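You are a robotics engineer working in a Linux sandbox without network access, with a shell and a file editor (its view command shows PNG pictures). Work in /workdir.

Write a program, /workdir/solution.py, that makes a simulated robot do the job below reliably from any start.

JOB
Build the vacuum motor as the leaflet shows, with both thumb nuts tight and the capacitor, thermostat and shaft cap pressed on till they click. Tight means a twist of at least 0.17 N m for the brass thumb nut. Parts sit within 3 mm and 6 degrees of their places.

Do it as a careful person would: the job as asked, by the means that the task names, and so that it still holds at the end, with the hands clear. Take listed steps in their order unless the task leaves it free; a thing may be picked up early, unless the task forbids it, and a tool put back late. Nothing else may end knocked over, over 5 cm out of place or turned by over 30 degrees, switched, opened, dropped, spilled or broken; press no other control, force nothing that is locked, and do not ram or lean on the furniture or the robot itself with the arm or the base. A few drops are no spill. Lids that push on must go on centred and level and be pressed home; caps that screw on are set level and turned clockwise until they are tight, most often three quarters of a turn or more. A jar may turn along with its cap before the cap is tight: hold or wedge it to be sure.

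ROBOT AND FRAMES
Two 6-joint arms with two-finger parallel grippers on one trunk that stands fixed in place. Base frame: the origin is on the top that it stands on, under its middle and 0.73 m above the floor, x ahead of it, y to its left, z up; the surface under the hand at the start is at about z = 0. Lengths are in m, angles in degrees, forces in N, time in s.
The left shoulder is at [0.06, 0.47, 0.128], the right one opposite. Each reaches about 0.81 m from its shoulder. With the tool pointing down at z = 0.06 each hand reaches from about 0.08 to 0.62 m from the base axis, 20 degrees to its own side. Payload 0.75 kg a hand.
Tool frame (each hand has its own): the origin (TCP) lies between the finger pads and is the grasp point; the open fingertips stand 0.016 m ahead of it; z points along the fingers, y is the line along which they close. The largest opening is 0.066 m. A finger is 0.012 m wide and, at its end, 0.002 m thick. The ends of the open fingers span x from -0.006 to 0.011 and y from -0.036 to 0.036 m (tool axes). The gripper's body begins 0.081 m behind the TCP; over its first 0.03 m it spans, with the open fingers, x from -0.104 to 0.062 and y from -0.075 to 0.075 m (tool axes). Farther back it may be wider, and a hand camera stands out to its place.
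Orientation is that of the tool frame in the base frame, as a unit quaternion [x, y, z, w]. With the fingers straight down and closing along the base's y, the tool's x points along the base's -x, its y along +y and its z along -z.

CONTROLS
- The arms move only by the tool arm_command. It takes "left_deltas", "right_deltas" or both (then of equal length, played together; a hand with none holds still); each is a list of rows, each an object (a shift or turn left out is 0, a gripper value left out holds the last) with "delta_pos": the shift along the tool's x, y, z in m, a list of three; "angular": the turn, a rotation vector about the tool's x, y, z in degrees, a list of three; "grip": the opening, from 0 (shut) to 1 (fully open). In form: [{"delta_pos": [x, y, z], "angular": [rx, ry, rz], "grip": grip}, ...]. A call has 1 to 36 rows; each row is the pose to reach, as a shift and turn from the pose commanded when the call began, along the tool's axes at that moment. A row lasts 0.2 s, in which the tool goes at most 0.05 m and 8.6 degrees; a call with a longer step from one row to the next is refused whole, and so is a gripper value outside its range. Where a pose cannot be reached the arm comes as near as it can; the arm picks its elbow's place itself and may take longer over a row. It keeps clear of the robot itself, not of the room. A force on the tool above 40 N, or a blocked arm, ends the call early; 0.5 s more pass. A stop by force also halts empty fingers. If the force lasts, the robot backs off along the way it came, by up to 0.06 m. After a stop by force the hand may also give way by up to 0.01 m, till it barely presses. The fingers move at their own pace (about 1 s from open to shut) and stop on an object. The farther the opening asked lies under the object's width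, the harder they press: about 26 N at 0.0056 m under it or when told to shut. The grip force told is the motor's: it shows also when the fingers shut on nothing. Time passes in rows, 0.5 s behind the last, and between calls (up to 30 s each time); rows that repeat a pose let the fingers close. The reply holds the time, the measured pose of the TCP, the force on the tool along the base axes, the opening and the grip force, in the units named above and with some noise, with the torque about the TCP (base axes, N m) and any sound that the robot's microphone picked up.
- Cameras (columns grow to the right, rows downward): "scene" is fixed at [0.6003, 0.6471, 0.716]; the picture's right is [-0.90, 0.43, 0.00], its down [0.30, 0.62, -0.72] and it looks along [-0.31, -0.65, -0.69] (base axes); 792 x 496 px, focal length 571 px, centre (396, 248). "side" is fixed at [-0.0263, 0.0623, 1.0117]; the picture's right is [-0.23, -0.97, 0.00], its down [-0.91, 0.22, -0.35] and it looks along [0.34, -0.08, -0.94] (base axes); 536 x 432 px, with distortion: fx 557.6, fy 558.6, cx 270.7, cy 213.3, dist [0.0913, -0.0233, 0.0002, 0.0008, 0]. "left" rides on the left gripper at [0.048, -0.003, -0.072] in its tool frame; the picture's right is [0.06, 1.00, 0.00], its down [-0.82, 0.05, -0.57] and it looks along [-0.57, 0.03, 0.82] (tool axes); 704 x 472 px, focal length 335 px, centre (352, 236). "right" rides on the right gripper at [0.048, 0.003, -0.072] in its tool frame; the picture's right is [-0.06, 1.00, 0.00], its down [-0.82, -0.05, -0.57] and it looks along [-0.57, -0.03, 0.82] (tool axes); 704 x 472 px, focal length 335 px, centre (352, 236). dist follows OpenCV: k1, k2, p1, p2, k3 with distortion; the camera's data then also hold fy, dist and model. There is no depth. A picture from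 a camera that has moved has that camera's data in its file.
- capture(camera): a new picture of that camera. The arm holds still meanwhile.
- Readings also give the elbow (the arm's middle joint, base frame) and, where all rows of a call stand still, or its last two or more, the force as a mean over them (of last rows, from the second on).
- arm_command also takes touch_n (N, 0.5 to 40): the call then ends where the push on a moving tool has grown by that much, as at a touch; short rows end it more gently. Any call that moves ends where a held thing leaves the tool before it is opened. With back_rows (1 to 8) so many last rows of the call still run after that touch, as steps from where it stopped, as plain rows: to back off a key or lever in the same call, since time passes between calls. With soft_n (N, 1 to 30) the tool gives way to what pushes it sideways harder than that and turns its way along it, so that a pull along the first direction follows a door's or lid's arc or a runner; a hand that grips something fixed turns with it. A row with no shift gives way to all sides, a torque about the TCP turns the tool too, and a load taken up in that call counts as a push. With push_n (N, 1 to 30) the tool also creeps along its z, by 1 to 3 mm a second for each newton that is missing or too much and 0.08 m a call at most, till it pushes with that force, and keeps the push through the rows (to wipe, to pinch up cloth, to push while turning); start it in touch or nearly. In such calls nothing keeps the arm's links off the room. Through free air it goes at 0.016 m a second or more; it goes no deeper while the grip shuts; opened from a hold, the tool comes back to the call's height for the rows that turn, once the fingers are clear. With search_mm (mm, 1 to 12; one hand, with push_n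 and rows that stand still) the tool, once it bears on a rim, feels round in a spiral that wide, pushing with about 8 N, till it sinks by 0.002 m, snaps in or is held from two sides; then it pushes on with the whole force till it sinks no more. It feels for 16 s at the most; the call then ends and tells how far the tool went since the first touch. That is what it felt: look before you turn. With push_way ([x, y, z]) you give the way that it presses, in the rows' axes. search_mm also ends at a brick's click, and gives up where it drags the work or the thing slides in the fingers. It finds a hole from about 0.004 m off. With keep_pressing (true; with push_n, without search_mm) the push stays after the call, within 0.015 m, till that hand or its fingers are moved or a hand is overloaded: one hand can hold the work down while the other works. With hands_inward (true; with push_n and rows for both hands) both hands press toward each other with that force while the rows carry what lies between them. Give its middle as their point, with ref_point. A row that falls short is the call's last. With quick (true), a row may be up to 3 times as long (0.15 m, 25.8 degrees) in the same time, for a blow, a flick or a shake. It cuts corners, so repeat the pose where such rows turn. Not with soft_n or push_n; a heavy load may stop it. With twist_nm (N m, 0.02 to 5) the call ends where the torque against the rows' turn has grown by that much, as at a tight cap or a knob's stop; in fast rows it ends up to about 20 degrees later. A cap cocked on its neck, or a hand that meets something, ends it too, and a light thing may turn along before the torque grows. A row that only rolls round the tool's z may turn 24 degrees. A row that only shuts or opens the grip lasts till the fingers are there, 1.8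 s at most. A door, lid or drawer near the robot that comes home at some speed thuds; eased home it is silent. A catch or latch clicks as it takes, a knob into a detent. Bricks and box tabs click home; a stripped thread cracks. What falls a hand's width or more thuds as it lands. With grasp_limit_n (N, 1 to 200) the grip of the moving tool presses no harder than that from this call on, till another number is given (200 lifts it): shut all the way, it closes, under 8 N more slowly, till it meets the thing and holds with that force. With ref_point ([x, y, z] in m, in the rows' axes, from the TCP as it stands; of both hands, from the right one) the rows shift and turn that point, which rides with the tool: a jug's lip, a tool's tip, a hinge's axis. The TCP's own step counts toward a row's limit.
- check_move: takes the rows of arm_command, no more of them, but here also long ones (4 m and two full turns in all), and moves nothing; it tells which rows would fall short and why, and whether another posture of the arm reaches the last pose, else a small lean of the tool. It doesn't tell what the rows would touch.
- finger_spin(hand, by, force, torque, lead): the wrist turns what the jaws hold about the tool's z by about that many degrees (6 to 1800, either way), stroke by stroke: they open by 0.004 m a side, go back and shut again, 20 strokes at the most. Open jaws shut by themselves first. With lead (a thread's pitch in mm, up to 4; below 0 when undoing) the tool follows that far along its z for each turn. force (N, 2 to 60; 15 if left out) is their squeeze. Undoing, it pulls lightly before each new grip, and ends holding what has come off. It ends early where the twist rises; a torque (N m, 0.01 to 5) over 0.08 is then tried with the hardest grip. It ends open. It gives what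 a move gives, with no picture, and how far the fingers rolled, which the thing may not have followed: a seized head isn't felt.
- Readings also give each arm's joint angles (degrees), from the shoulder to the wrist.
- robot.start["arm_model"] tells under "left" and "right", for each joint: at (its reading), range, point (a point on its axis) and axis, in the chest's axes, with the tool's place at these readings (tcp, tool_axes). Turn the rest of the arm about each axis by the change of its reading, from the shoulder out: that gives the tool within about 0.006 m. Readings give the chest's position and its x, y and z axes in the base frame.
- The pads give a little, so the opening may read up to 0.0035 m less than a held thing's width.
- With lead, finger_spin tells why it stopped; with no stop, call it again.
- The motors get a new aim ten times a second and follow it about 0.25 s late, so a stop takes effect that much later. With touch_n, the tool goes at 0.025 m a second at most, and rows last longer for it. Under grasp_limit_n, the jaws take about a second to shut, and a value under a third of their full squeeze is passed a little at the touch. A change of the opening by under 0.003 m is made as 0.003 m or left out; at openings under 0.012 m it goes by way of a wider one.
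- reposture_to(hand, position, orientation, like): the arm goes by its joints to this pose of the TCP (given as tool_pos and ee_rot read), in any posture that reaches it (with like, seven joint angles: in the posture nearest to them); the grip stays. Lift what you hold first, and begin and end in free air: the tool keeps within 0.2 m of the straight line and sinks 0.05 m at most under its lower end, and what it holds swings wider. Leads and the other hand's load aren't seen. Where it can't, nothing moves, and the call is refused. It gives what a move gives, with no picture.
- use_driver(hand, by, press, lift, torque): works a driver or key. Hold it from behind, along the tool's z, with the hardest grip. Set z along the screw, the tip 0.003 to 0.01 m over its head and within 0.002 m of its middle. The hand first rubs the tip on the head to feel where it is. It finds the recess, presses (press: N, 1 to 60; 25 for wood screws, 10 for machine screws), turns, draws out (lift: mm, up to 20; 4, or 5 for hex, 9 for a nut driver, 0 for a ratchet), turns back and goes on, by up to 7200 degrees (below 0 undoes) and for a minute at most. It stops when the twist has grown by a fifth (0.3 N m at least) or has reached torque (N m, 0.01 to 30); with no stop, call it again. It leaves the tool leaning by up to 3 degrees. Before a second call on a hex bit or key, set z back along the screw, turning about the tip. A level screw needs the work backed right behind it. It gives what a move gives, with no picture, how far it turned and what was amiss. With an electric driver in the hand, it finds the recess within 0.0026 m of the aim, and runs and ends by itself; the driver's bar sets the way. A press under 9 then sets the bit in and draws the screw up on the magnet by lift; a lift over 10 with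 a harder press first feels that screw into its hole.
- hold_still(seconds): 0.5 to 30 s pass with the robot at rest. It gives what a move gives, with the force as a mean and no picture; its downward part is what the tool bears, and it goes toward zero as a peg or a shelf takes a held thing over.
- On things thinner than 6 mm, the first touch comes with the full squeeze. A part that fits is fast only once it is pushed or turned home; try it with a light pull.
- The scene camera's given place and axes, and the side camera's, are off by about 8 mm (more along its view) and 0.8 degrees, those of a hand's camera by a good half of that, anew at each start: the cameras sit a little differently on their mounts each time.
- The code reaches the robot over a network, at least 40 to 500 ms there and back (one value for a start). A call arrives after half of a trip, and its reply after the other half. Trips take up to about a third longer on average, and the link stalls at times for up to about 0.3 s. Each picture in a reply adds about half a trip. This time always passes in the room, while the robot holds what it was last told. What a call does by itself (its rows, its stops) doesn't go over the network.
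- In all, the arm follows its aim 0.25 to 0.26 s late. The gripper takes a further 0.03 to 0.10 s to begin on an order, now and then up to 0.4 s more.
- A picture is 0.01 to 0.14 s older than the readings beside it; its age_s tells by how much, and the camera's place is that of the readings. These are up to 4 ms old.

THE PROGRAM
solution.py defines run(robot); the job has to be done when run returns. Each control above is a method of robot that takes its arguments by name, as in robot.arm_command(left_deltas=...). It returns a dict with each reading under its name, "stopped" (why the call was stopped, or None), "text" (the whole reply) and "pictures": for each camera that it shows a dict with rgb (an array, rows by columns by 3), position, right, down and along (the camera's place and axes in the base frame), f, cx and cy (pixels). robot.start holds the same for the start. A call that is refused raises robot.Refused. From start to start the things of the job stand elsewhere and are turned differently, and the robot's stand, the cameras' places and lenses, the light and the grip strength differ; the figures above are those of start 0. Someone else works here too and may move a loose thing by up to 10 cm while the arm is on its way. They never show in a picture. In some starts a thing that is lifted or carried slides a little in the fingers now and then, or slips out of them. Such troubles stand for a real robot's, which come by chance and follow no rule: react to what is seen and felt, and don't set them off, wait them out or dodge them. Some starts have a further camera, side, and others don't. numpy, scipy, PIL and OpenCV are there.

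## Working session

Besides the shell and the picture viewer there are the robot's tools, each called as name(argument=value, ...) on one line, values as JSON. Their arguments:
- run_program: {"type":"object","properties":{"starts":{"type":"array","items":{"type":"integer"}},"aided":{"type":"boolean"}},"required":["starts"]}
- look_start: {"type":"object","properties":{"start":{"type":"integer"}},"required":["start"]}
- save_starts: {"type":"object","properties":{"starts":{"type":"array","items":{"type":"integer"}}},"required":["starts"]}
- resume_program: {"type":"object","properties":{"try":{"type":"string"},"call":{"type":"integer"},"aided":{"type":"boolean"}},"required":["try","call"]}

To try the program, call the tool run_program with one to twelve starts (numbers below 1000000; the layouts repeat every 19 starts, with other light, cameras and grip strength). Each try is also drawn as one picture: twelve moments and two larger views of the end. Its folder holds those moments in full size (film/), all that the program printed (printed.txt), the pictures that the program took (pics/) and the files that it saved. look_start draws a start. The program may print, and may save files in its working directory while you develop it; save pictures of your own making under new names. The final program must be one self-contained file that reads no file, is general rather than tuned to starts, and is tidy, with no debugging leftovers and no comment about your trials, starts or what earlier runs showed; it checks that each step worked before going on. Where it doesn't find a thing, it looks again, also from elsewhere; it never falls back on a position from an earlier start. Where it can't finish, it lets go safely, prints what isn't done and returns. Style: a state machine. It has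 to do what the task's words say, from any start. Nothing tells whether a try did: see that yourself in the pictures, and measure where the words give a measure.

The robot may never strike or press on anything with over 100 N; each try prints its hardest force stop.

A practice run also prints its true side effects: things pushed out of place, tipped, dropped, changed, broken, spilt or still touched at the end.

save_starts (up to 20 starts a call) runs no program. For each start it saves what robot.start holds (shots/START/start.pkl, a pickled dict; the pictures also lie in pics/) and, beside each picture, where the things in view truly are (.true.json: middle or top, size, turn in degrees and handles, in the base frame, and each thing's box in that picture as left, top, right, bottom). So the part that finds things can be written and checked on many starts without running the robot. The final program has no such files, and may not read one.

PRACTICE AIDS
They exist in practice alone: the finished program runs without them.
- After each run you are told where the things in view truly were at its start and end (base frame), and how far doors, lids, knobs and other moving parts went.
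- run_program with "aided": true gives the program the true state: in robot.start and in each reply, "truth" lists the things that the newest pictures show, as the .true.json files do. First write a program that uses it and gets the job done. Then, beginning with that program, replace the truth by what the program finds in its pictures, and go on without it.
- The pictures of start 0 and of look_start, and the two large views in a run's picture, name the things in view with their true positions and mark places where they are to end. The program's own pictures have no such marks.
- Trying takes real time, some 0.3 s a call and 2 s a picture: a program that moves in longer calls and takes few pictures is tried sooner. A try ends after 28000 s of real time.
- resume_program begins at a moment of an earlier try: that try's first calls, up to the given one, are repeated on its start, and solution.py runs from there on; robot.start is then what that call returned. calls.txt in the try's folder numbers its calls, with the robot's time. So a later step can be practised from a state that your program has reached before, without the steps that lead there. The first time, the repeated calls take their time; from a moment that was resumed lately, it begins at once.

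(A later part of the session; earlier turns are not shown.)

```bash
cd /workdir && cat src/60_scene* && cat src/70_plan* src/75_steps* src/35_kinds*
```

```text
# ---------------------------------------------------------------- what is known of the bench

MAT_TOP = 0.012
SIGHT = unit(np.array([-0.24, 0, 1]))
SIGHT_IN_PICTURE = np.array([0, -0.2, 1])


def thinned(points, spacing):
    return points[np.unique(np.round(points / spacing).astype(np.int64) @ [1, 1 << 12, 1 << 24], return_index=True)[1]]


class Scene:
    """The things, the growing motor and the arms' errors, which are estimated with the housing's place."""

    def __init__(self, arms):
        self.arms = arms
        self.things, self.failed = [], []
        self.built = [(shape, np.eye(4)) for shape in [HOUSING] + RODS]
        self.housing = None
        self.mat = np.array([[0.15, -0.45], [0.50, 0.45]])
        self.place = np.zeros(3)
        self.doubt = np.diag(np.r_[Arm.ERROR_SPREAD, Arm.ERROR_SPREAD, 30, 30, 10] ** 2)
        self.fixtures = [post(0, 0, 0.025, 0, 0.45), post(0, 0, 0.055, 0, 0.025)] + [
            post(*arm.shoulder[:2], radius, low, high) for arm in arms
            for radius, low, high in ((0.115, 0, 0.024), (0.075, 0.024, 0.17))]
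        self.keep_out = [post(*arm.shoulder[:2], 0.105, 0.024, 0.19) for arm in arms] + [post(0, 0, 0.06, 0.024, 0.45)]

    @staticmethod
    def housing_at(place):
        return pose(about(Z, place[2]), (place[0] * MM, place[1] * MM, MAT_TOP))

    def other(self, arm):
        return self.arms[arm is self.arms[0]]

    def put_housing(self, frame, doubt=(30, 30, 10)):
        self.housing = frame
        self.place = np.r_[frame[:2, 3] / MM, heading(frame[:3, 0])]
        self.doubt[-3:], self.doubt[:, -3:] = 0, 0
        self.doubt[-3:, -3:] = np.diag(np.square(doubt))

    def find_housing(self, picture, stir=0.0, least=0.5, learn=True, **options):
        """Fits the motor in a picture, given how many millimetres it may have moved, and learns from the fit."""
        arm, size = picture.arm, len(Arm.ERROR_SPREAD)
        first = self.arms.index(arm) * size
        state = np.r_[self.arms[0].errors, self.arms[1].errors, self.place]

        def predict(change):
            values = state + change
            return inverse(arm.tool_at(picture.joints, values[first:first + size]) @ arm.mount) @ self.housing_at(values[-3:])

        doubt = self.doubt + np.diag(np.r_[np.zeros(2 * size), stir, stir, stir] ** 2)
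        found, change, doubt = fit_and_learn(picture, self.built, predict, doubt, lambda _: variance(0.4, 0.2), **options)
        if found.score < least or found.shown < 0.2:
            return None
        if learn:
            self.arms[0].errors, self.arms[1].errors, self.place = np.split(state + change, [size, 2 * size])
            self.doubt, self.housing = doubt, self.housing_at(self.place)
        return found

    def find_motor(self, pictures):
        """Finds the motor again in pictures of the bench."""
        centre = apply(self.housing, DECK * MM * Z)
        ranked = sorted(pictures, key=lambda picture: angle_between(apply(inverse(picture.camera), centre), SIGHT_IN_PICTURE))
        if not any([self.find_housing(picture, stir=4 * (rank == 0) + 1, slide=20, tries=18) for rank, picture in enumerate(ranked[:3])]):
            deck = find_deck(pictures, self)
            ranked = sorted(pictures, key=lambda picture: angle_between(apply(inverse(picture.camera), deck), SIGHT_IN_PICTURE))
            before = self.housing
            self.put_housing(sight_housing(ranked[0], self, deck))
            if not self.calibrate(ranked[:4]):
                self.put_housing(before)

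    def shows(self, picture, shape, seat):
        """Whether a picture shows a part at its seat on the motor."""
        screens = [(shape, inverse(picture.camera) @ self.housing @ seat)]
        motor = (self.find_housing(picture, stir=2, least=0.42, tries=9, screens=screens)
                 or self.find_housing(picture, stir=8, slide=45, tries=36))
        if motor is None:
            return False
        expected, screens = motor.frame @ seat, [(member, motor.frame @ place) for member, place in self.built]
        found = fit(picture, [(shape, np.eye(4))], expected, certainty(1.2, 1.5), screens, tries=9)
        return found.score > 0.5 and found.shown > 0.4 and np.linalg.norm(gap(expected @ shift(*shape.centre), found.frame @ shift(*shape.centre))[:3]) < 0.003

    def calibrate(self, pictures):
        """Learns from the clearest pictures first; returns in how many the housing was found."""
        fits = [(self.find_housing(picture, slide=60, tries=45, learn=False), picture) for picture in pictures]
        ranked = sorted((pair for pair in fits if pair[0]), key=lambda pair: -pair[0].score)
        return sum(bool(self.find_housing(picture, slide=60, tries=45, least=0.58)) for _, picture in ranked)

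    def ground(self, points, margin=0.0):
        """The height of the table or the mat under the points."""
        flat = np.asarray(points)[..., :2]
        return MAT_TOP * ((flat > self.mat[0] - margin) & (flat < self.mat[1] + margin)).all(-1)

    def sunk(self, points):
        """How deep the deepest of the points lies in the mat."""
        return np.c_[points[:, :2] - self.mat[0], self.mat[1] - points[:, :2], MAT_TOP - points[:, 2]].min(1).max()

    def bodies(self):
        return [(shape, self.housing @ place) for shape, place in self.built]

    def obstacles(self, ignore=()):
        clouds = [apply(thing.frame, thing.kind.shape.cloud) for thing in self.things if thing not in ignore]
        motor = [apply(self.housing @ place, shape.cloud) for shape, place in self.built if self.housing is not None]
        return thinned(np.vstack(clouds + motor + self.fixtures + self.keep_out), 0.003)

    def headroom(self, points):
        """How far points stay above the bench and short of the leaflet that leans behind the mat."""
        leaflet = (self.mat[1, 0] + 0.015 - points[..., 0]) * 0.88 + points[..., 2] * 0.47
        return np.minimum(points[..., 2] - self.ground(points, 0.003), leaflet).min(-1)

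    def clearance(self, tool, opening, obstacles, load=None):
        """The least distances from the room of the fingers, and of the gripper's body and a (shape, pose) load."""
        fingers, body = hand_distances(obstacles, tool, opening)
        finger_corners, body_corners = hand_corners(opening)
        fingers = min(fingers, self.headroom(apply(tool, finger_corners)) + 0.002)
        body = min(body, self.headroom(apply(tool, body_corners)))
        if load:
            shape, frame = load[0], tool @ load[1]
            outside = abs((obstacles - frame[:3, 3]) @ frame[:3, :3] - shape.centre) - (shape.box[1] - shape.centre)
            body = min(body, outside.T.max(0).min(), self.headroom(apply(frame, shape.cloud)))
        return fingers, body

    def way_out(self, arm, tool, opening, obstacles, load=None):
        """Joint readings along a straight way from a tight place into free air, or None."""
        tight = min(self.clearance(tool, opening, obstacles, load))
        if tight > 0.02:
            return []
        for way in [Z, -tool[:3, 2]] + [unit(up * Z + about(Z, side)[:, 0]) for up in (1, 0.2) for side in range(0, 360, 45)]:
            tools = np.array([shift(*way * length) @ tool for length in np.arange(0.012, 0.2, 0.012)])
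            spare = arm.spare(arm.backward(tools))
            for count, each in enumerate(tools):
                room = min(self.clearance(each, opening, obstacles, load))
                if spare[count] < 0 or room < max(tight - 0.0015, min(0.7 * tight, 0.01)):
                    break
                if room > 0.024:
                    return [arm.joints_for(passed) for passed in tools[:count + 1]]
        return None

    def route(self, arm, goal, opening, load=None):
        """Legs of joint readings that lead to a tool pose clear of everything, or None."""
        obstacles = np.vstack([self.obstacles(), self.other(arm).cloud()])
        out, into = (self.way_out(arm, tool, opening, obstacles, load) or [] for tool in (arm.tool, goal))
        into = into[::-1] + [arm.joints_for(goal)]
        start, end = ([arm.joints] + out)[-1], into[0]
        nooks = [(tool[:3, 3], min(self.clearance(tool, opening, obstacles, load))) for tool in map(arm.tool_at, (start, end))]
        if nooks[1][1] < 0.002:
            return None

        def clear(joints):
            tool = arm.tool_at(joints)
            needed = min(room - 0.002 + 0.08 * np.linalg.norm(tool[:3, 3] - place) for place, room in nooks)
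            return min(self.clearance(tool, opening, obstacles, load)) > min(needed, 0.017)

        def free(a, b):
            count = math.ceil(abs(b - a).max() / 1.5) + 1
            return all(clear(a + share * (b - a)) for share in sorted(np.arange(1, count + 1) / count, key=lambda share: abs(share - 0.5)))

        def raised(joints, height):
            tool = arm.tool_at(joints)
            inward = unit((arm.shoulder - tool[:3, 3]) * [1, 1, 0])
            for back in (0, 0.02, 0.04, 0.07, 0.1) if height else ():
                higher = arm.joints_for(shift(*(inward * back + Z * height)) @ tool)
                if arm.spare(higher) > -2 and abs(higher - joints).max() < 60:
                    return [higher]
            return []

        hubs = [np.r_[joints[0], -22, 100, 0, 85, joints[5]] for joints in (start, end)]
        plain = ([start] + raised(start, up) + middle + raised(end, down) + [end]
                 for up, down in sorted(itertools.product((0, 0.05, 0.11, 0.2), repeat=2), key=sum) for middle in ([], hubs))
        path = next((path for path in plain if all(map(free, path, path[1:]))), None) or groped(start, end, hubs, free)
        return path and [leg for leg in (out, path[1:], into[1:]) if leg]


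def groped(start, end, hubs, free):
    """A path through joint space, or None: trees of free steps grow from both ends until they meet."""
    chance, trees, weights = np.random.default_rng(0), ([[start]], [[end]]), np.array([1, 1, 1, 0.5, 0.5, 0.3])

    def nearest(tree, joints):
        return tree[np.linalg.norm((np.array([branch[-1] for branch in tree]) - joints) * weights, axis=1).argmin()]

    for attempt in range(3000):
        side = attempt % 2
        middle = (start, end)[side] + chance.random() * (hubs[chance.integers(2)] - (start, end)[side])
        aim = np.clip(middle + chance.normal(size=6) * 12 / weights, Arm.LOWEST + 3, Arm.HIGHEST - 3)
        branch = nearest(trees[side], aim)
        joints = branch[-1] + (aim - branch[-1]) * min(1, chance.choice((3, 12)) / np.linalg.norm((aim - branch[-1]) * weights))
        if free(branch[-1], joints):
            trees[side].append(branch + [joints])
            other = nearest(trees[1 - side], joints)
            if free(joints, other[-1]):
                steps, path = (branch + [joints] + other[::-1])[::1 - 2 * side], [start]
                while len(steps) > 1:
                    steps = steps[next((k for k in range(len(steps) - 1, 1, -1) if free(steps[0], steps[k])), 1):]
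                    path.append(steps[0])
                return path
    return None


def viewpoint(arm, target, distance, axes, sight=SIGHT):
    """The tool pose that shows the target along a line of sight; the usual one passes just beyond the fingertips."""
    return pose(axes, target - axes @ (distance * sight + arm.mount[:3, 3]))


# ---------------------------------------------------------------- choosing arm, grasp and resting places

class Grasp:
    """A way to hold a part: frame is the tool's pose in the part's frame, bite how far the tips pass the pinch."""

    def __init__(self, grip, lean, bite):
        y, z, across, width = grip
        axes = tool_axes(lean, across - 90)
        self.frame = pose(axes, np.array([0, y, z]) * MM - axes @ (TIP - bite * MM * Z))
        self.grip, self.width, self.lean = grip, width * MM, lean
        self.cost = (5 - bite) / 6


@functools.lru_cache(maxsize=None)
def grasps_of(kind):
    leans = [lean for lean in range(-180, 180, 5) if lean % 10 == 0 or lean % 45 == 0]
    grasps = [Grasp(grip, lean, bite) for grip in kind.grips for lean in leans for bite in (5, 3, 1)]
    return [grasp for grasp in grasps if hand_distances(kind.shape.cloud, grasp.frame, grasp.width + 0.003).min() > 0]


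def round_about(obstacles, place):
    """The obstacles that matter to a hand at a place; the farther ones are thinned out."""
    away = np.linalg.norm(obstacles[:, :2] - place[:2], axis=1)
    close = (away < 0.07) & (obstacles[:, 2] > place[2] - 0.025)
    return np.vstack([obstacles[close], thinned(obstacles[~close & (away < 0.26)], 0.008)])


class Site:
    """A place at which a part is taken or left: the hand must be free there and up to rise above it.

    A choice is the index of an arm and a grasp. Its cost is a hopeful guess until it has been settled.
    """

    def __init__(self, scene, kind, frame, obstacles, rise=0.045, slack=0.014, least=0.002, leans=(-58, 58), roll=168):
        self.scene, self.kind, self.frame, self.obstacles = scene, kind, frame, obstacles
        self.rise, self.slack, self.least = rise, slack, least
        self.choices, self.frames, self.stances = list(itertools.product(scene.arms, grasps_of(kind))), frame @ kind.twins(), {}
        tools = self.frames @ np.array([grasp.frame for grasp in grasps_of(kind)])[:, None]
        self.strains = np.vstack([self.strains_of(arm, tools, leans, roll) for arm in scene.arms])
        self.costs = self.strains.min(1) + 0.4

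    def opening(self, grasp):
        return min(grasp.width + self.slack, OPENING)

    def strains_of(self, arm, tools, leans, roll):
        """For each grasp and each of the part's like poses, how awkward it is for the arm; infinite if out of reach."""
        lean, askew = np.degrees(np.arctan2(-tools[..., 2, 0], -tools[..., 2, 2])), abs(tools[..., 2, 1])
        usable = (lean > leans[0] - 2) & (lean < leans[1] + 2) & (askew < 0.55)
        joints = arm.joints_for(np.array([tools[usable], shift(z=self.rise) @ tools[usable]]), 1)
        spare, (twist, _, rolled) = arm.spare(joints).min(0), abs(joints[0, :, 3:].T)
        strains = 2 * askew + abs(lean - 12) / 80 + np.where(usable, 0, np.inf)
        strains[usable] += np.where((spare > 2) & (rolled < roll), 4 / np.maximum(spare, 1) + twist / 120 + rolled / 500, np.inf)
        return strains.astype(np.float32)

    def settle(self, choice):
        """Finds the best of the part's like poses for a choice, and its true cost; returns whether that was news."""
        if choice in self.stances:
            return False
        (arm, grasp), strains = self.choices[choice], self.strains[choice]
        self.costs[choice], self.stances[choice] = np.inf, None
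        for twin in np.argsort(strains):
            if strains[twin] + 0.4 < self.costs[choice]:
                tool = self.frames[twin] @ grasp.frame
                cost, over = strains[twin] + self.crowding(tool, grasp), shift(z=self.rise) @ tool
                if cost < self.costs[choice]:
                    cost += 2 * (self.scene.way_out(arm, over, self.opening(grasp), self.obstacles) is None)
                if cost < self.costs[choice]:
                    self.costs[choice], self.stances[choice] = cost, self.frames[twin]
        return True

    def crowding(self, tool, grasp):
        fingers = body = 1.0
        for height in np.linspace(0, self.rise, 2 + int(self.rise / 0.04)):
            fingers, body = np.minimum((fingers, body), self.scene.clearance(shift(z=height) @ tool, self.opening(grasp), self.obstacles))
            if fingers < self.least - 0.0015 or body < 0.003:
                return math.inf
        return 0.002 / (fingers - self.least + 0.002) + 0.003 / body + (0.006 / body) ** 3


class Move:
    """One arm takes a part at one site and leaves it at another."""

    def __init__(self, source, choice, target):
        self.source, self.choice, self.target = source, choice, target
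        self.arm, self.grasp = source.choices[choice]
        self.start, self.end = source.stances.get(choice), target.stances.get(choice)
        self.cost = self.grasp.cost + source.costs[choice] + target.costs[choice]


def hopeful_chain(source, stops, goal, dislikes):
    """The cheapest moves from the source to the goal, by the costs as they are known so far."""
    sites = [goal] + stops
    costs, onward = np.array([site.costs for site in sites]), np.r_[0, np.full(len(stops), np.inf)]
    for _ in range(4):
        in_hand = dislikes + (costs + onward[:, None]).min(0)
        onward[1:] = (costs[1:] + in_hand).min(1)
    chain, site = [], source
    while site is not goal and (site.costs + in_hand).min() < np.inf:
        choice = (site.costs + in_hand).argmin()
        chain.append(Move(site, choice, sites[(costs[:, choice] + onward).argmin()]))
        site = chain[-1].target
    return chain


def best_chain(source, stops, goal, toll):
    """Settles the costs along the hopeful chain until it holds. Each move costs a toll, and more if its like has failed."""
    failures = [sum(used is arm and abs(failed.lean - grasp.lean) < 12 for used, failed in source.scene.failed) for arm, grasp in source.choices]
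    dislikes = np.float32([toll + grasp.cost for _, grasp in source.choices]) + np.float32(failures)
    while True:
        chain = hopeful_chain(source, stops, goal, dislikes)
        ends = [(site, move.choice) for move in chain for site in (move.source, move.target)]
        if not any(site.settle(choice) for site, choice in ends[-1:] + ends):
            return chain


def free_spots(scene, thing, obstacles, count=5):
    """Places on the bench with the most room for the part and for the hand, not near each other."""
    grid = np.mgrid[0.10:0.46:0.012, -0.36:0.36:0.012].reshape(2, -1).T
    room, elbowroom = (cKDTree(points[:, :2]).query(grid)[0] for points in (obstacles, obstacles[obstacles[:, 2] > 0.1]))
    edge = abs(np.minimum(grid - scene.mat[0], scene.mat[1] - grid).min(1))
    reach = np.min([np.linalg.norm(grid - arm.shoulder[:2], axis=1) for arm in scene.arms], 0)
    size = min(thing.kind.shape.radius, 0.05)
    worth = np.minimum(room - size, 0.055) - 0.06 * abs(grid[:, 1]) + 0.2 * np.minimum(reach - 0.3, 0) + np.minimum(elbowroom - 0.1, 0) / 2
    worth[(edge < size + 0.012) | (room < size + 0.012)] = -np.inf
    spots = []
    while len(spots) < count and worth.max() > -np.inf:
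        spots.append(grid[worth.argmax()])
        worth[np.linalg.norm(grid - spots[-1], axis=1) < 0.09] = -np.inf
    return spots


def rests(scene, kind, spot, obstacles):
    """The sites at which a part can be put down at a spot, upright or on its side."""
    shape, obstacles = kind.shape, round_about(obstacles, np.r_[spot, 0])
    plan = cKDTree(obstacles[:, :2])
    for rotation in itertools.chain(*kind.postures(30)):
        cloud = (shape.cloud - shape.centre) @ rotation.T
        cloud += [*spot, scene.ground(spot) - cloud[:, 2].min()]
        level = np.ptp(scene.ground(cloud[cloud[:, 2] < cloud[:, 2].min() + 0.014], 0.006)) == 0
        if rotation[2, 2] > -0.01 and level and plan.query(cloud[::4, :2])[0].min() > 0.01:
            yield Site(scene, kind, pose(rotation, cloud[0] - rotation @ shape.cloud[0]), obstacles)


def next_move(scene, thing, goal, toll):
    """The move that takes a part to its goal or, if no grasp suits both ends, to a better resting place."""
    obstacles = scene.obstacles([thing])
    sunk = 0 if thing.slant else scene.ground(thing.centre) - apply(thing.frame, thing.kind.shape.cloud)[:, 2].min()
    source = Site(scene, thing.kind, shift(z=np.clip(sunk, -0.004, 0.012)) @ thing.frame, round_about(obstacles, thing.frame[:3, 3]))
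    chain = best_chain(source, [], goal, toll)
    if not chain or chain[0].cost > goal.costs.min() + 3 + toll:
        stops = [site for spot in free_spots(scene, thing, obstacles) for site in rests(scene, thing.kind, spot, obstacles)]
        chain = best_chain(source, stops, goal, toll)
    return chain[0] if chain else None


# ---------------------------------------------------------------- the leaflet

HOVER = 0.018
THREAD_START = 0.006
LEAST_TWIST, FULL_TWIST = 0.26, 0.30
MOST_TURNING = 3000


class Step:
    """A part goes to a place on the housing.

    On its way down something has to enter at each gate: a height above the place, and the members that it meets there.
    """

    def __init__(self, name, place, gates, yaw=0, ending="rest", leans=(-50, 50), drop=0):
        self.kind, self.ending, self.leans = KINDS[name], ending, leans
        self.place = pose(about(Z, yaw), np.array(place) * MM)
        self.gates, self.drop = [(height * MM, mates) for height, mates in gates], drop * MM

    def site(self, scene, thing):
        frame = scene.housing @ shift(z=self.drop) @ self.place
        return Site(scene, self.kind, frame, round_about(scene.obstacles([thing]), frame[:3, 3]),
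                    self.gates[0][0] + HOVER, 0.007, 0.0005, self.leans, 110 if self.ending == "screw" else 168)


STEPS = [
    Step("thermostat", (27, -41.8, DECK), [(5.5, [])], ending="click", leans=(-30, 30)),
    Step("capacitor", (-26, -40.9, DECK), [(5.7, [])], ending="click", leans=(-30, 30)),
    Step("bearing", (0, 0, DECK), [(4.6, [])], drop=2),
    *[Step("steel spacer", (s * STUD, 0, DECK), [(114, [rod])]) for s, rod in zip(SIDES, RODS)],
    Step("field coil", (0, 0, 69), [(82, RODS)]),
    Step("armature", (0, 0, 32), [(73, [COIL]), (24, [])], leans=(-56, 56)),
    Step("brush plate", (0, 0, 98.2), [(77, [ARMATURE]), (60, RODS), (22.5, [])]),
    *[Step("brush", (0, s * PIN, 120.4), [(11.5, [PLATE])], yaw=90 - 90 * s) for s in SIDES],
    *[Step("nylon spacer", (s * STUD, 0, 120.4), [(37.6, [rod])]) for s, rod in zip(SIDES, RODS)],
    Step("end bracket", (0, 0, 139.4), [(52.6, [ARMATURE]), (18.6, RODS)]),
    *[Step("thumb nut", (s * STUD, 0, 145.2), [(12.8, [rod])], ending="screw", leans=(0, 0)) for s, rod in zip(SIDES, RODS)],
    Step("bearing", (0, 0, 145.2), [(46.8, [ARMATURE]), (4.7, [BRACKET])], drop=2),
    Step("fan", (0, 0, 158), [(34, [ARMATURE])]),
    Step("shaft cap", (0, 0, 182), [(10, [ARMATURE])], ending="click", leans=(-30, 30))]
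class Kind:
    """A sort of part.

    It looks the same after a turn by period about its z (0: by any angle) and, if it flips, upside down.
    It can rest with any of ups pointing up. keys are the paints that give it away.
    Each grip is the y and z of a place to pinch, the heading along which the fingers close, and the width there.
    """

    def __init__(self, name, count, shape, keys, ups, grips, period=0, flips=False):
        self.name, self.count, self.shape, self.keys = name, count, shape, keys
        self.ups, self.grips, self.period, self.flips = ups, grips, period, flips
        self.over = shift(*shape.centre) @ pose(about(Y, 180)) @ shift(*-shape.centre)

    def postures(self, step):
        """For each way in which it can rest on a level top, rotations that cover its headings."""
        for up in self.ups:
            full = (self.period or step) if abs(up[2]) > 0.99 else 180 if self.flips and self.period < 360 else 360
            yield [about(Z, yaw) @ swing(up, Z) for yaw in np.arange(0, full, step)]

    @functools.lru_cache(maxsize=None)
    def twins(self, step=10):
        """The poses, in its own frame, in which it looks as it did."""
        turns = [pose(about(Z, angle)) for angle in np.arange(0, 360, self.period or step)]
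        return np.array(turns + [twin @ self.over for twin in turns if self.flips])

    def nearest_twin(self, frame, other):
        """Of the poses that look like the frame, the one that is turned least from the other."""
        twins = frame @ self.twins()
        twin = twins[np.argmax((twins[:, :3, :3] * other[:3, :3]).sum((1, 2)))]
        return twin if self.period else pose(swing(other[:3, 2], twin[:3, 2]) @ other[:3, :3], twin[:3, 3])

    def difference(self, a, b):
        """By how many degrees two of its poses differ visibly."""
        return math.degrees(np.linalg.norm(gap(self.nearest_twin(a, b), b)[3:]))


class Thing:
    """A loose part; slant tells by how many degrees it is propped up on the mat's edge, mark how sure its top is."""

    def __init__(self, kind, frame, slant=0, mark=0.0):
        self.kind, self.frame, self.slant, self.mark = kind, frame, slant, mark

    @property
    def centre(self):
        return apply(self.frame, self.kind.shape.centre)

    @property
    def marked(self):
        """Whether its top is known, which for the capacitor takes a look at its print."""
        return self.kind.shape is not CAPACITOR or self.mark > 0.04


KINDS = {kind.name: kind for kind in (
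    Kind("thermostat", 1, THERMOSTAT, ("black", "steel"), (Z, -Z, X), [(0, 18, 90, 15.6)]),
    Kind("capacitor", 1, CAPACITOR, ("yellow",), (Z, X, Y), [(0, 19, 90, 12.5), (0, 19, 0, 20)], 180),
    Kind("bearing", 2, BEARING, ("red", "steel"), (Z, X), [(0, 9, 90, 26)], 0, True),
    Kind("steel spacer", 2, SPACER, ("steel",), (Z, X), [(0, 23, 90, 16)], 0, True),
    Kind("field coil", 1, COIL, ("copper",), (Z, Y), [(0, 22, 90, 55.4)], 180, True),
    Kind("armature", 1, ARMATURE, ("copper",), (X,), [(0, 91, 90, 22.3), (0, 55, 90, 35.6)]),
    Kind("brush plate", 1, PLATE, ("brown",), (Z, -Z), [(33, 23, 0, 24.2), (33, 23, 180, 24.2)], 180),
    Kind("brush", 2, BRUSH, ("brass",), (Z, X), [(-9, 12, 0, 16), (-9, 12, 180, 16)], 360, True),
    Kind("nylon spacer", 2, NYLON, ("white",), (Z, X), [(0, 12, 90, 16)], 0, True),
    Kind("end bracket", 1, BRACKET, ("grey",), (Z, -Z), [(0, 9, 90, 53.4)], 180),
    Kind("thumb nut", 2, NUT, ("brass",), (Z, -Z, X), [(0, 17, 90, 22)]),
    Kind("fan", 1, FAN, ("white",), (Z, -Z), [(0, 20.5, 90, 19.2)], 45),
    Kind("shaft cap", 1, CAP, ("red",), (Z, -Z, X), [(0, 8.5, 90, 17.2)]),
    Kind("stand", 1, STAND, ("wood",), (Z,), []))}
```

View /workdir/runs/036_start16/pics/000_scene.png

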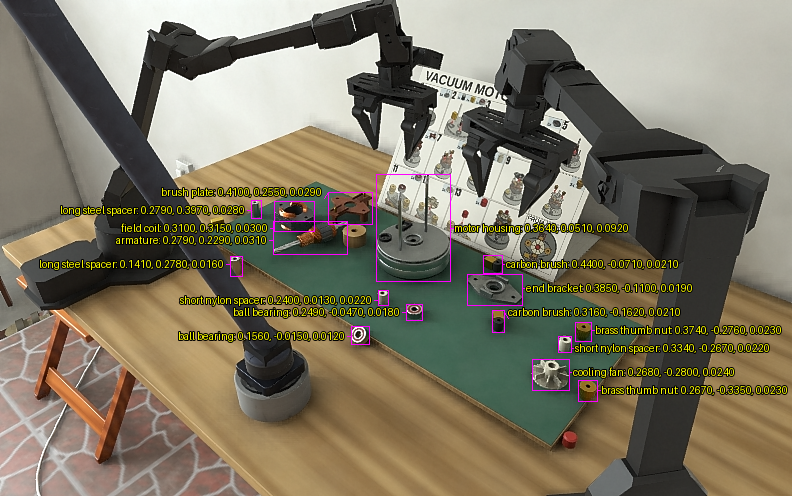

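```bash
cd /workdir && cat src/30_parts* && cat harness.py fake.py ff.sh && cat t44.py
```

```text
# ---------------------------------------------------------------- the parts, measured in millimetres

STUD, PIN, DECK = 38, 42.5, 44
STUD_HOLES = [(-STUD, 0, 3.4), (STUD, 0, 3.4)]


def frame_of_blocks(x, y, width, depth, wall, low, high, paint):
    left, right, near, far = x - width / 2, x + width / 2, y - depth / 2, y + depth / 2
    return [block(xs, ys, low, high, paint) for xs, ys in (
        ((left, right), (near, near + wall)), ((left, right), (far - wall, far)),
        ((left, left + wall), (near, far)), ((right - wall, right), (near, far)))]


def windings(low, high):
    pieces = []
    for middle in (90, 270):
        angles = np.radians(middle + np.linspace(-55, 55, 5))
        for a, b in zip(angles, angles[1:]):
            corners = [(r * math.cos(t), r * math.sin(t)) for r, t in ((20.8, a), (27.8, a), (27.8, b), (20.8, b))]
            pieces.append(Solid(low, high, "copper", outline=corners))
    return pieces


def span(sign, a, b):
    return sorted((sign * a, sign * b))


SIDES = (-1, 1)
HOUSING = Shape(
    disc(127.7, 37.6, DECK, "grey", "steel", bore=9.6), disc(132.2, 10, 37.6, "steel"),
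    disc(35.7, DECK, DECK + 4.6, "grey", bore=26.7),
    disc(22.7, DECK, DECK + 5.5, "black", bore=16.5, at=(27, -41.8)),
    *frame_of_blocks(-26, -40.9, 26.3, 19.4, 2.7, DECK, DECK + 5.7, "black"), step=2)
DRUM, SOCKETS = Shape(*HOUSING.solids[:3], step=2), Shape(*HOUSING.solids[3:])
RODS = [Shape(disc(5.1, DECK, 143.6, "steel", at=(s * STUD, 0)), disc(6, 143.6, 158, "steel", at=(s * STUD, 0))) for s in SIDES]
THERMOSTAT = Shape(disc(15.6, 0, 17, "black"), disc(15.6, 17, 22, "steel"), step=1)
CAPACITOR = Shape(block((-10, 10), (-6.25, 6.25), 0, 24, "yellow"), step=1)
BEARING = Shape(disc(26, 0, 11.8, "steel", bore=21), disc(21, 0.1, 11.7, "red", bore=15),
                disc(15, 0, 11.8, "steel", bore=9.6), step=1)
SPACER = Shape(disc(16, 0, 32, "steel", bore=6.5), step=1)
COIL = Shape(plate([(46, 11), (24.7, 27.7)], 7, 29, "iron", holes=STUD_HOLES + [(0, 0, 19.5)]),
             *windings(0, 7), *windings(29, 36))
ARMATURE = Shape(
    disc(9, 0, 22, "steel"), disc(13, 22, 29, "steel"), disc(25, 29, 39, "copper", top=31), disc(35.6, 39, 67, "iron"),
    disc(32.5, 67, 80.6, "copper", top=26), disc(22.3, 80.6, 105.7, "copper"), disc(9, 105.7, 160, "steel"))
PLATE = Shape(
    plate([(47, 9), (14, 24.1)], 17, 22, "brown", holes=STUD_HOLES + [(0, 0, 12.75)]),
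    *[block((-12.1, 12.1), span(s, 20, 52), 17, 22, "brown") for s in SIDES],
    *[block(span(t, 8.5, 11.7), span(s, 16.2, 46), 22, 26.2, "brown") for s in SIDES for t in SIDES],
    *[disc(3.8, 22, 33, "brass", at=(0, s * PIN)) for s in SIDES],
    *[disc(16, 0, 17, "brown", at=(s * STUD, 0), bore=6.8) for s in SIDES])
BRUSH = Shape(disc(16, 0, 17.8, "black", bore=5.5), block((-8, 8), (-24.5, -6), 0, 18, "brass"),
              block((-3.2, 3.2), (-29, -24.5), 3, 14, "black"), step=1)
NYLON = Shape(disc(16, 0, 18.6, "white", bore=6.4), step=1)
BRACKET = Shape(
    plate([(49, 10.1), (15, 26.7)], 0, 5.7, "grey", holes=STUD_HOLES + [(0, 0, 7.6)]),
    disc(35.8, 5.7, 10.4, "grey", bore=26.5), *[block((-12, 12), span(s, 21.9, 26.7), 5.7, 13.6, "grey") for s in SIDES])
NUT = Shape(disc(22, 10, 22, "brass", bore=5.8), disc(14.4, 0, 10, "brass", bore=5.8), step=1)
BLADE = np.array([(9.4, -1), (24.5, -1), (24.5, 1), (9.4, 1)])
FAN = Shape(disc(50, 0, 2.5, "white", bore=9.7), disc(19.2, 2.5, 24, "white", bore=9.7),
            *[Solid(2.5, 13.5, "white", outline=BLADE @ about(Z, angle)[:2, :2]) for angle in range(0, 360, 45)])
CAP = Shape(disc(17.2, 0, 10, "red", bore=9.6), disc(17.2, 10, 12.3, "red"), disc(17.2, 12.3, 14.6, "red", top=13.5), step=1)
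STAND = Shape(disc(44, 0, 27, "wood", bore=10.2))




# ======== DEV HARNESS
import pickle, io, os, time, traceback, json
np.set_printoptions(precision=1, suppress=True, linewidth=200)
class Proxy:
    def __init__(s, r, n=0): s._r, s.n, s.t, s.start, s.Refused = r, n, 0, r.start, r.Refused
    def __getattr__(s, k):
        f = getattr(s._r, k)
        def call(**kw):
            s.n += 1; out = f(**kw); s.t = out.get('t', s.t); s.last = out
            odd = [l for l in out['text'].split('\n') if not re.match(r't:|left_|right_|chest |(left|right) joints allow', l)]
            if k != 'capture' and (out.get('stopped') or odd): LOG('  !', k, out.get('stopped'), odd)
            return out
        return call
def _shared():
    d = {}
    for k, v in list(globals().items()):
        if isinstance(v, (Shape, Hull)) or (isinstance(v, type) and k[0].isupper() and v.__module__ == Job.__module__): d['g:' + k] = v
    for i, v in enumerate(RODS): d[f'r:{i}'] = v
    for k, v in KINDS.items(): d['k:' + k] = v
    for i, v in enumerate(STEPS): d[f's:{i}'] = v
    return d
def _new(cls): return cls.__new__(cls)
def snapshot(obj, path):
    ids = {id(v): k for k, v in _shared().items()}; ids[id(_new)] = 'new'
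    class P(pickle.Pickler):
        def persistent_id(s, o):
            if isinstance(o, Proxy): return 'robot'
            if isinstance(o, Picture): return 'none'
            return ids.get(id(o))
        def reducer_override(s, o):
            if id(type(o)) in ids and not isinstance(o, BaseException):
                st = dict(o.__dict__)
                if isinstance(o, Job): st['pictures'] = []
                if isinstance(o, Site): st.update(strains=None, choices=None, stances={}, obstacles=None)
                if isinstance(o, Arm): st['reply'] = {k: v for k, v in st['reply'].items() if k != 'pictures'}
                return _new, (type(o),), st
            return NotImplemented
    with open(path, 'wb') as f: P(f).dump(obj)
def unsnap(path, robot):
    d = {**_shared(), 'robot': robot, 'none': None, 'new': _new}
    class U(pickle.Unpickler):
        def persistent_load(s, k): return d[k]
    return U(open(path, 'rb')).load()
_log = []
def LOG(*a):
    with open('log.txt', 'a') as f: print(ROBOT.n, f'{ROBOT.t:.0f}s', *a, file=f)
def mm(v): return np.round(np.asarray(v) * 1e3, 1)
def show_pose(F): return f'{mm(F[:3,3])} {np.round(np.degrees(turn_vector(F[:3,:3])),1)}'
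def draw(picture, bodies, name):
    k = 2; im = cv2.resize(picture.rgb, None, fx=k, fy=k, interpolation=cv2.INTER_CUBIC)
    for j, (mem, fr, scr) in enumerate(bodies):
        P, T = visible_edges(picture, mem, fr, scr, limit=1500); uv = picture.project(apply(fr, P))
        for u, v in (uv[picture.in_view(uv)] + .5) * k - .5:
            cv2.circle(im, (int(round(u * 16)), int(round(v * 16))), 11, [(255, 0, 255), (0, 255, 255)][j % 2], -1, cv2.LINE_AA, 4)
    os.makedirs('dbg', exist_ok=True); cv2.imwrite(f'dbg/{name}.jpg', im[..., ::-1])
_fal = fit_and_learn; _drawn = [None, []]
def fit_and_learn(picture, members, predict, doubt, noise, **o):
    out = _fal(picture, members, predict, doubt, noise, **o)
    if len(doubt) < 30:
        if _drawn[0] is not picture: _drawn[:] = picture, []
        _drawn[1].append((members, out[0].frame, o.get('screens', ())))
        draw(picture, _drawn[1], f'{ROBOT.n:04d}_{picture.arm.name}')
        LOG(f'    fit {picture.arm.name[0]} n{len(members)} {out[0].score:.2f} shown {out[0].shown:.2f} d', mm(gap(predict(np.zeros(len(doubt))), out[0].frame)[:3]))
    return out
_exam = Job.examine
def examine(job, last):
    o = _exam(job, last); draw(o.view, [([(o.kind.shape, np.eye(4))], inverse(o.view.camera) @ o.frame, ())], f'{ROBOT.n:04d}_{o.view.arm.name}')
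    LOG(f'    seen {o.kind.name} q{o.quality:.2f} lead {o.lead:.2f} n{len(job.pictures)} at', mm(o.centre), 'moved', mm(o.centre - job.thing.centre), f'{o.kind.difference(o.frame, job.thing.frame):.0f}deg tilt {angle_between(o.frame[:3,2],Z):.0f}', f'mark {o.mark:.2f}' if o.mark else ''); return o
Job.examine = examine
def wrap_state(name):
    f = getattr(Job, name)
    def g(self):
        os.makedirs('snap', exist_ok=True); snapshot((self, name), f'snap/{ROBOT.n}.pkl') if not os.path.exists(f'snap/{ROBOT.n}.pkl') else None
        if STOP(self, name) or time.time() > LIMIT[0] or LIMIT[1] > 9: LOG('ABORT'); raise KeyboardInterrupt
        try: out = f(self)
        except (Trouble, ROBOT.Refused) as t: LIMIT[1] += 1; LOG('  TROUBLE', t); print('TROUBLE', ROBOT.n, self.todo[0].kind.name if self.todo else '', name, t); raise
        if name == 'screw':
            a = self.carry.arm; w = inverse(self.carry.goal) @ a.wrist_at(a.tool) @ shift(z=TIP[2]); LOG(f'   stroke {self.turned:.0f} tips{mm(w[:3,3])} w{a.width*1e3:.1f} tw', *TW); TW.clear()
        if name == 'plan' and self.move: mv = self.move; LOG('  move', mv.arm.name, 'lean', mv.grasp.lean, mv.grasp.grip, f'cost {mv.cost:.1f}', 'goal' if mv.target is self.goal else mm(mv.end[:3, 3]))
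        return out
    g.__name__ = name; setattr(Job, name, g)
_glide, _press, _watch = Arm.glide, Arm.press, Job.watch
def state_of(a):
    r = a.reply; c = JOB.carry
    return (f"off {show_pose(c.offset)} " if c and c.members and c.arm is a else '') + f"F{r[a.name+'_contact_force']} M{r[a.name+'_moment']} w{a.width*1e3:.1f} {r['stopped'] or ''} {a.sounds or ''}"
def glide(a, goal, **o):
    out = _glide(a, goal, **o); g = gap(goal @ shift(*TIP), a.tool @ shift(*TIP))
    LOG('   glide', a.name[0], 'miss', mm(g[:3]), np.degrees(g[3:]).round(1), state_of(a)); return out
def press(a, goal, force, **o):
    out = _press(a, goal, force, **o); LOG('   press', force, state_of(a)); return out
def watch(job):
    out = _watch(job); c = job.carry; LOG('  WATCH', show_pose(c.offset), 'play', show_pose(c.play), 'held', show_pose(c.grasp.frame @ c.held)); return out
_send = Arm.send
def send(a, aims, grip=None):
    q0, a0, sag = a.joints.copy(), a.aim.copy(), a.sag.copy(); out = _send(a, aims, grip); r = a.reply
    with open('sends.pkl', 'ab') as f: pickle.dump((ROBOT.n, a.name, q0, a0, np.array(aims), a.joints.copy(), sag, r[a.name + '_contact_force'], r[a.name + '_moment'], ROBOT.t, out), f)
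    return out
Arm.send = send
TW = []
_shove, _shows, _check, _pot = Arm.shove, Scene.shows, Carry.check, print_on_top
_send2 = Arm.send
def send2(a, aims, grip=None):
    _send2(a, aims, grip)
    if JOB.released and JOB.sweep and len(aims) in (2, 6) and grip is None and JOB.carry and a.width < .023: TW.append(f'{a.twist*100:.0f}')
Arm.send = send2
def shove(a, goal): _shove(a, goal); LOG('   shove', state_of(a))
_fit = fit; _last = [None]
def fit(*a, **o): _last[0] = (_fit(*a, **o), a); return _last[0][0]
def shows(sc, picture, shape, seat):
    out = _shows(sc, picture, shape, seat); f, a = _last[0]
    if len(a[1]) == 1:
        _drawn[1].append((a[1], f.frame, a[4])); draw(picture, _drawn[1], f'{ROBOT.n:04d}_{picture.arm.name}')
        LOG(f'  SHOWS {picture.arm.name[0]} {out} {f.score:.2f} shown {f.shown:.2f}', show_pose(inverse(a[2] @ shift(*shape.centre)) @ f.frame @ shift(*shape.centre)))
    else: LOG(f'  SHOWS {picture.arm.name[0]} no motor {f.score:.2f} shown {f.shown:.2f}')
    return out
def check(c, picture):
    before = c.held; _check(c, picture); LOG('  CHECK held', show_pose(c.grasp.frame @ c.held), f'w{c.arm.width*1e3:.1f}', 'SLID' if np.linalg.norm(gap(before @ shift(*c.kind.shape.centre), c.held @ shift(*c.kind.shape.centre))[:3]) > 0.0025 else '')
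Arm.shove, Scene.shows, Carry.check = shove, shows, check
Arm.glide, Arm.press, Job.watch = glide, press, watch
def STOP(job, name): return False
def PREP(job): pass
LIMIT = [time.time() + 75 * 60, 0]
def run(robot):
    global ROBOT, JOB
    src = open('/workdir/src/90_job.py').read().split('--- states', 1)[1]
    names = set(re.findall(r'def (\w+)\(self\):', src)) & (set(re.findall(r'self\.(\w+)\b(?!\()', open('/workdir/src/90_job.py').read())) | {'survey'})
    for name in names: wrap_state(name)
    try:
        if robot.start['t'] > 0.5:
            d, n = open('/workdir/resume.txt').read().split(); ROBOT = Proxy(robot, int(n))
            job, state = unsnap(f'/workdir/runs/{d}/snap/{n}.pkl', ROBOT)
        else:
            ROBOT = Proxy(robot); job, state = Job(ROBOT), 'survey'
        JOB = job; PREP(job)
        job.run(getattr(job, state))
    except KeyboardInterrupt: pass
    except Exception: LOG(traceback.format_exc()); print(traceback.format_exc()[-400:])
    print('calls', ROBOT.n, 't', ROBOT.t)
"kinematic dry run of the whole job on a surveyed layout: fake.py RUN [seed]"
from off import *
import time,copy,traceback
def first_snap(run):
    d=sorted(glob.glob(f'runs/{run}*'))[0]
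    return sorted(int(f.split('/')[-1][:-4]) for f in glob.glob(d+'/snap/*.pkl'))[1]
class Refused(Exception): pass
def dry(run,seed=0,verbose=False,n=None,prep=None,stop=None,skip=0):
    m,job,d=boot(run,n or first_snap(run));rng=np.random.default_rng(seed)
    m.LOG=lambda *a:None
    for k,v in vars(m.Job.__new__(m.Job)).items(): pass
    job.robot=types.SimpleNamespace(Refused=Refused)
    out=[];clock=[0.0]
    def send(a,aims,grip=None):
        for q in aims:
            if a.spare(q-a.sag)<-7: out.append(f'LIMIT{np.round(q-a.sag)}');break
        a.aim=aims[-1];a.joints=a.aim-a.sag;clock[0]+=0.2*len(aims)+0.8
        g=np.ravel(grip)[-1] if grip is not None else None
        if g is not None: a.width=g if g>0 else job.move.grasp.width
    def follow(a,path,pace=0.04,grip=None,free=True):
        aims=[];at=a.joints
        for q in path: aims+=a.rows_between(at+a.sag,q+a.sag,pace);at=q
        end=a.joints_for(m.nudge(a.tool_at(path[-1]),np.r_[rng.normal(size=3)*[.0005,.0005,.0008]*(seed>0),0,0,0]))
        send(a,aims+[end+a.sag],grip)
    m.Arm.send=send;m.Arm.follow=follow;m.Arm.glide=m._glide;m.Arm.shove=m._shove
    def jump(a,tool): a.joints=a.joints_for(tool);a.lose_aim()
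    m.Arm.jump=jump
    def look(a): clock[0]+=1;return types.SimpleNamespace(arm=a,camera=a.tool@a.mount,joints=a.joints)
    m.Arm.look=look
    m.Arm.press=lambda a,*x,**o:a.sounds.append('snap')
    def examine(job,last):
        t=job.thing;f=m.Thing(t.kind,t.frame.copy(),t.slant,1.0);f.lead=1
        if not hasattr(t,'seen') and seed:
            C=m.shift(*t.centre);f.frame=m.shift(*rng.normal(size=2)*.0015)@C@m.pose(m.about(m.Z,rng.normal()*3))@m.inverse(C)@t.frame
        if t.slant==48 and t.kind.name=='brush': f.slant=0;f.frame=m.shift(-.008)@m.pose(m.swing(f.frame[:3,2],m.Z)@f.frame[:3,:3],f.frame[:3,3])
        if not f.slant: f.frame=m.shift(z=job.scene.ground(f.centre)-m.apply(f.frame,t.kind.shape.cloud)[:,2].min()+rng.normal()*.001*(seed>0))@f.frame
        if t.kind.shape is m.CAPACITOR and t.mark==0 and rng.random()<.5 and abs(t.frame[2,2])<.5: f.frame=f.frame@t.kind.over
        return f
    m.Job.examine=examine
    _lo=m.lookout
    def lookout(*a): v=_lo(*a);out.extend([f'views{len(v)}']*(len(v)<3));return v
    m.lookout=lookout
    m.Carry.check=lambda c,p:None;m.Carry.watch=lambda c,p:True;m.Job.watch=lambda j:None
    m.Carry.sink=lambda c,h,aside,slack:(c.arm.glide(c.tool_at(h,aside),pace=.004,free=False),True)[1]
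    m.Scene.shows=lambda *a:True;m.Scene.find_motor=lambda *a:None;m.Job.take_stock=lambda *a:True
    def screw(job):
        a=job.carry.arm;out.append(f'sweep{job.sweep[1]-job.sweep[0]:.0f}');s=job.sweep[0]+rng.random()*(job.sweep[1]-job.sweep[0]);a.send([np.r_[a.aim[:5],s]]);return job.release
    m.Job.screw=screw
    _g=m.groped
    def groped(*a): t=time.process_time();p=_g(*a);out.append(f'RRT{p and len(p)}:{time.process_time()-t:.0f}s');return p
    m.groped=groped
    for t in job.scene.things:
        if not t.slant and job.scene.ground(t.centre)>0 and t.centre[2]<.012: t.frame=m.shift(z=.012)@t.frame
    if prep: prep(m,job)
    state=job.choose;t0=time.process_time();slow=0;troubles=0
    while state and state.__name__!='report':
        name=state.__name__;t=time.process_time();kind=job.todo[0].kind.name if job.todo else ''
        if stop and stop(job,name): return m,job
        if name=='study': out.append('STUDY')
        if name=='choose': out.append('| '+kind[:7])
        try: state=state()
        except m.Trouble as e:
            out.append(f'[{name}! {e}]');job.troubles.append(str(e));troubles+=1
            if verbose and troubles>skip: return m,job,out
            if troubles>4: break
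            state=job.recover
        if name=='plan' and job.move: mv=job.move;out.append(f"{mv.arm.name[0]}{mv.grasp.lean}{'*' if mv.target is job.goal else ''}"+(f'({mv.cost:.0f})' if mv.cost>5.5 else ''))
        t=time.process_time()-t
        if t>6: out.append(f'<{name} {t:.0f}s>')
    print(run,seed,f'cpu{time.process_time()-t0:.0f} sim{clock[0]:.0f}',' '.join(out),flush=True)
    return m,job,out
if __name__=='__main__':
    for a in sys.argv[2:]: dry(a,int(sys.argv[1]))
#!/bin/bash
# ff.sh seed runs...
s=$1; shift; printf '%s\n' "$@" | OMP_NUM_THREADS=1 timeout 570 xargs -P2 -n1 python3 fake.py $s 2>&1 | sed 's/| thermos/|T/g;s/| capacit/|C/g;s/| bearing/|B/g;s/| steel s/|S/g;s/| field c/|F/g;s/| armatur/|A/g;s/| brush p/|P/g;s/| brush/|b/g;s/| nylon s/|n/g;s/| end bra/|E/g;s/| thumb n/|N/g;s/| fan/|f/g;s/| shaft c/|c/g'
from fake import *
for run in ['032_start%d'%k for k in (0,3,4,6,8,9,10)]+['033_start%d'%k for k in (2,14,15,16,17,18)]:
    m,job,d=boot(run,first_snap(run));o=[]
    for st in m.STEPS[13:15]:
        F=job.scene.housing@st.place
        a=min(job.arms,key=lambda a:np.linalg.norm(F[:3,3]-a.shoulder));h=m.heading(F[:3,3]-a.shoulder)
        def el(lean,up):
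            ax=m.tool_axes(lean,h);T=m.pose(ax,F[:3,3]+m.Z*(.012+up)-ax@m.TIP);q=a.joints_for(T);return q[2]
        o.append(f"{a.name[0]} d{np.linalg.norm((F[:3,3]-a.shoulder)[:2])*1e3:.0f} elbow@6 {el(0,.006):.0f} @31 {el(0,.031):.0f} lean@6 {next(l for l in range(30) if el(l,.006)>27)} @31 {next(l for l in range(30) if el(l,.031)>27)}")
    print(run,job.scene.place.round(),*o,sep=' | ')
print(a.lengths,a.bend,a.shoulder);
import pickle;print(pickle.load(open('shots/0/start.pkl','rb'))['arm_model']['left']['range'])
```

```bash
cd /workdir && cat sm.sh lg.sh && cat off.py && cat t35.py && ls runs && df -h . | tail -1 && free -m
```

```text
#!/bin/bash
# sm.sh rundir: one line a step: moves, pecks, times
python3 - "$@" <<'P'
import sys,re,glob
for r in sys.argv[1:]:
  for d in sorted(glob.glob(f'/workdir/runs/{r}*')):
    print('==',d.split('/')[-1]);cur=[];t0=0;n0=0;pecks=0
    for l in open(d+'/log.txt'):
        w=l.split()
        if len(w)<3 or not w[0].isdigit(): print(l.rstrip()[:150]);continue
        n,t=int(w[0]),int(w[1][:-1])
        if w[2]=='move': cur.append(f"{w[3][0]}{w[5]}"+('*' if 'goal' in l else ''))
        elif w[2]=='seen' and ' n0 ' not in l: cur.append('v')
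        elif w[2]=='INSERT': cur.append('I');
        elif w[2]=='LOWER': cur.append('L')
        elif w[2]=='WATCH': cur.append('w')
        elif w[2]=='shove': cur.append('s')
        elif w[2]=='press': cur.append('p'+w[3])
        elif w[2]=='CENTRE': cur.append('C')
        elif w[2]=='CHECK' and 'SLID' in l: cur.append('slid')
        elif w[2]=='SHOWS': cur.append('+' if 'True' in l else '-')
        elif w[2]=='TROUBLE': cur.append(f"[{n}!{' '.join(w[3:])[-26:]}]")
        elif w[2]=='!' and 'snap' not in l: cur.append(f"[{n} {' '.join(w[4:])[:60]}]")
        elif w[2] in('TICK_OFF','REPORT'):
            s=' '.join(cur).replace('I w w','I');s=re.sub(r'(?<=[swL]) (?=[swL]\b)','',s)
            print(f"{n0}-{n} {t-t0}s {' '.join(w[3:-3])[:9]}: {s}");cur=[];t0=t;n0=n
    if cur: print(n0,'-',n,' '.join(cur))
P
#!/bin/bash
# lg.sh run [from] [to] [pattern to exclude]: compact log; glides only while near the motor
grep -v "${4:- fit }" $(ls -d /workdir/runs/$1*|head -1)/log.txt | awk -v a=${2:-0} -v b=${3:-99999} '($1+0>=a && $1+0<=b) || $1+0==0' | grep -v 'glide . miss[^o]*$\|PLAN\|APPROACH\|GRASP\|CHOOSE\|SCREW\|TICK\|INSPECT\|LOWER\|RELEASE' | sed 's/  */ /g;s/\[ /[/g;s/ \]/]/g;s/glide . miss.* off /off /;s/ play \[0. 0. 0.\] \[0. 0. 0.\]//;s/ M\[[^]]*\]//' | cut -c1-${W:-170}
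"offline: load src+harness, restore a snapshot"
from dev import *
import sys,types
def boot(run,n):
    mod=types.ModuleType('sol');sys.modules['sol']=mod;g=mod.__dict__
    for f in sorted(glob.glob('/workdir/src/*.py'))+['/workdir/harness.py']: exec(compile(open(f).read(),f,'exec'),g)
    g['LOG']=lambda *a:print(*a)
    g['ROBOT']=types.SimpleNamespace(n=0,t=0)
    d=sorted(glob.glob(f'/workdir/runs/{run}*'))[0]
    job,state=g['unsnap'](f'{d}/snap/{n}.pkl',None);g['JOB']=job
    return mod,job,d
def picture(m,job,d,name,width=None):
    f=glob.glob(f'{d}/pics/{name}*.png')[0][:-4];a=job.arms['right' in f.split('/')[-1]]
    p=m.Picture(load(f),a);p.joints=a.backward(p.read@m.inverse(a.nominal_mount));p.width=width or a.width
    return a.mask_fingers(p)
def picfile(d,n):
    "the picture of call n"
    caps=[int(l.split()[0]) for l in open(d+'/calls.txt') if 'capture' in l]
    fs=[f for f in sorted(glob.glob(d+'/pics/*.png'),key=lambda f:int(f.split('/')[-1].split('_')[0])) if not f.split('/')[-1].startswith('000_')]
    return dict(zip(caps[::-1],fs[::-1]))[n][:-4]
def pic(m,job,d,n,width=None):
    f=picfile(d,n);a=job.arms['right' in f.split('/')[-1]]
    p=m.Picture(load(f),a);p.joints=a.backward(p.read@m.inverse(a.nominal_mount));p.width=width or a.width
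    return a.mask_fingers(p)
def all_pics(m,job,d,upto):
    out=[]
    for f in sorted(glob.glob(d+'/pics/*.png')):
        k=int(f.split('/')[-1].split('_')[0])
        if 0<k<=upto:
            a=job.arms['right' in f.split('/')[-1]];p=m.Picture(load(f[:-4]),a);p.joints=a.backward(p.read@m.inverse(a.nominal_mount));p.width=.066;out.append(a.mask_fingers(p))
    return out
from off import *
from t26 import sends
import sys
run,n0,lo,hi=sys.argv[1],*map(int,sys.argv[2:5])
m,job,d=boot(run,n0);a=job.carry.arm;G=job.carry.goal
np.set_printoptions(precision=1,suppress=True)
rad=m.unit((G[:3,3]-a.shoulder)*[1,1,0]);B=np.array([rad,np.cross(m.Z,rad),m.Z])
print('errors',a.errors[12:],'sweep',job.sweep)
for n,name,q0,a0,aims,q1,sag,F,M,t,ok in sends(run):
    if lo<=n<=hi:
        tip=lambda q:B@(m.apply(a.wrist_at(a.tool_at(q)),[0,0,.017])-G[:3,3])*1e3
        T=a.tool_at(q1);w=a.wrist_at(T)
        print(n,len(aims),'rtz',tip(q1),'aim',tip(aims[-1]-a.SAG),'lean',np.degrees(B@w[:3,2])[:2],f'x@{m.heading(B@T[:3,0]):.0f}','defl',np.round(aims[-1]-a.SAG-q1,2).tolist())
002_start0
003_start0
004_start0
005_start1
006_start0
006_start1
007_start0
007_start1
008_start10
008_start2
008_start3
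008_start4
008_start5
008_start6
008_start7
008_start8
008_start9
009_start11
009_start12
009_start13
009_start14
009_start15
009_start16
009_start17
009_start18
010_start2
011_start2
012_start2
013_start2
014_start2
015_start2
016_start2
017_start2
018_start2
019_start2
019_start4
019_start8
020_start2
021_start2
022_start2
023_start2
024_start2
025_start2
026_start2
027_start2
028_start2
029_start2
030_start2
031_start2
032_start0
032_start1
032_start10
032_start11
032_start12
032_start3
032_start4
032_start5
032_start6
032_start7
032_start8
032_start9
033_start13
033_start14
033_start15
033_start16
033_start17
033_start18
033_start2
034_start2
035_start2
036_start16
/dev/vda        252G  3.8G   78G   5% /
               total        used        free      shared  buff/cache   available
Mem:            3984         332        3685          13         181        3652
Swap:              0           0           0
```

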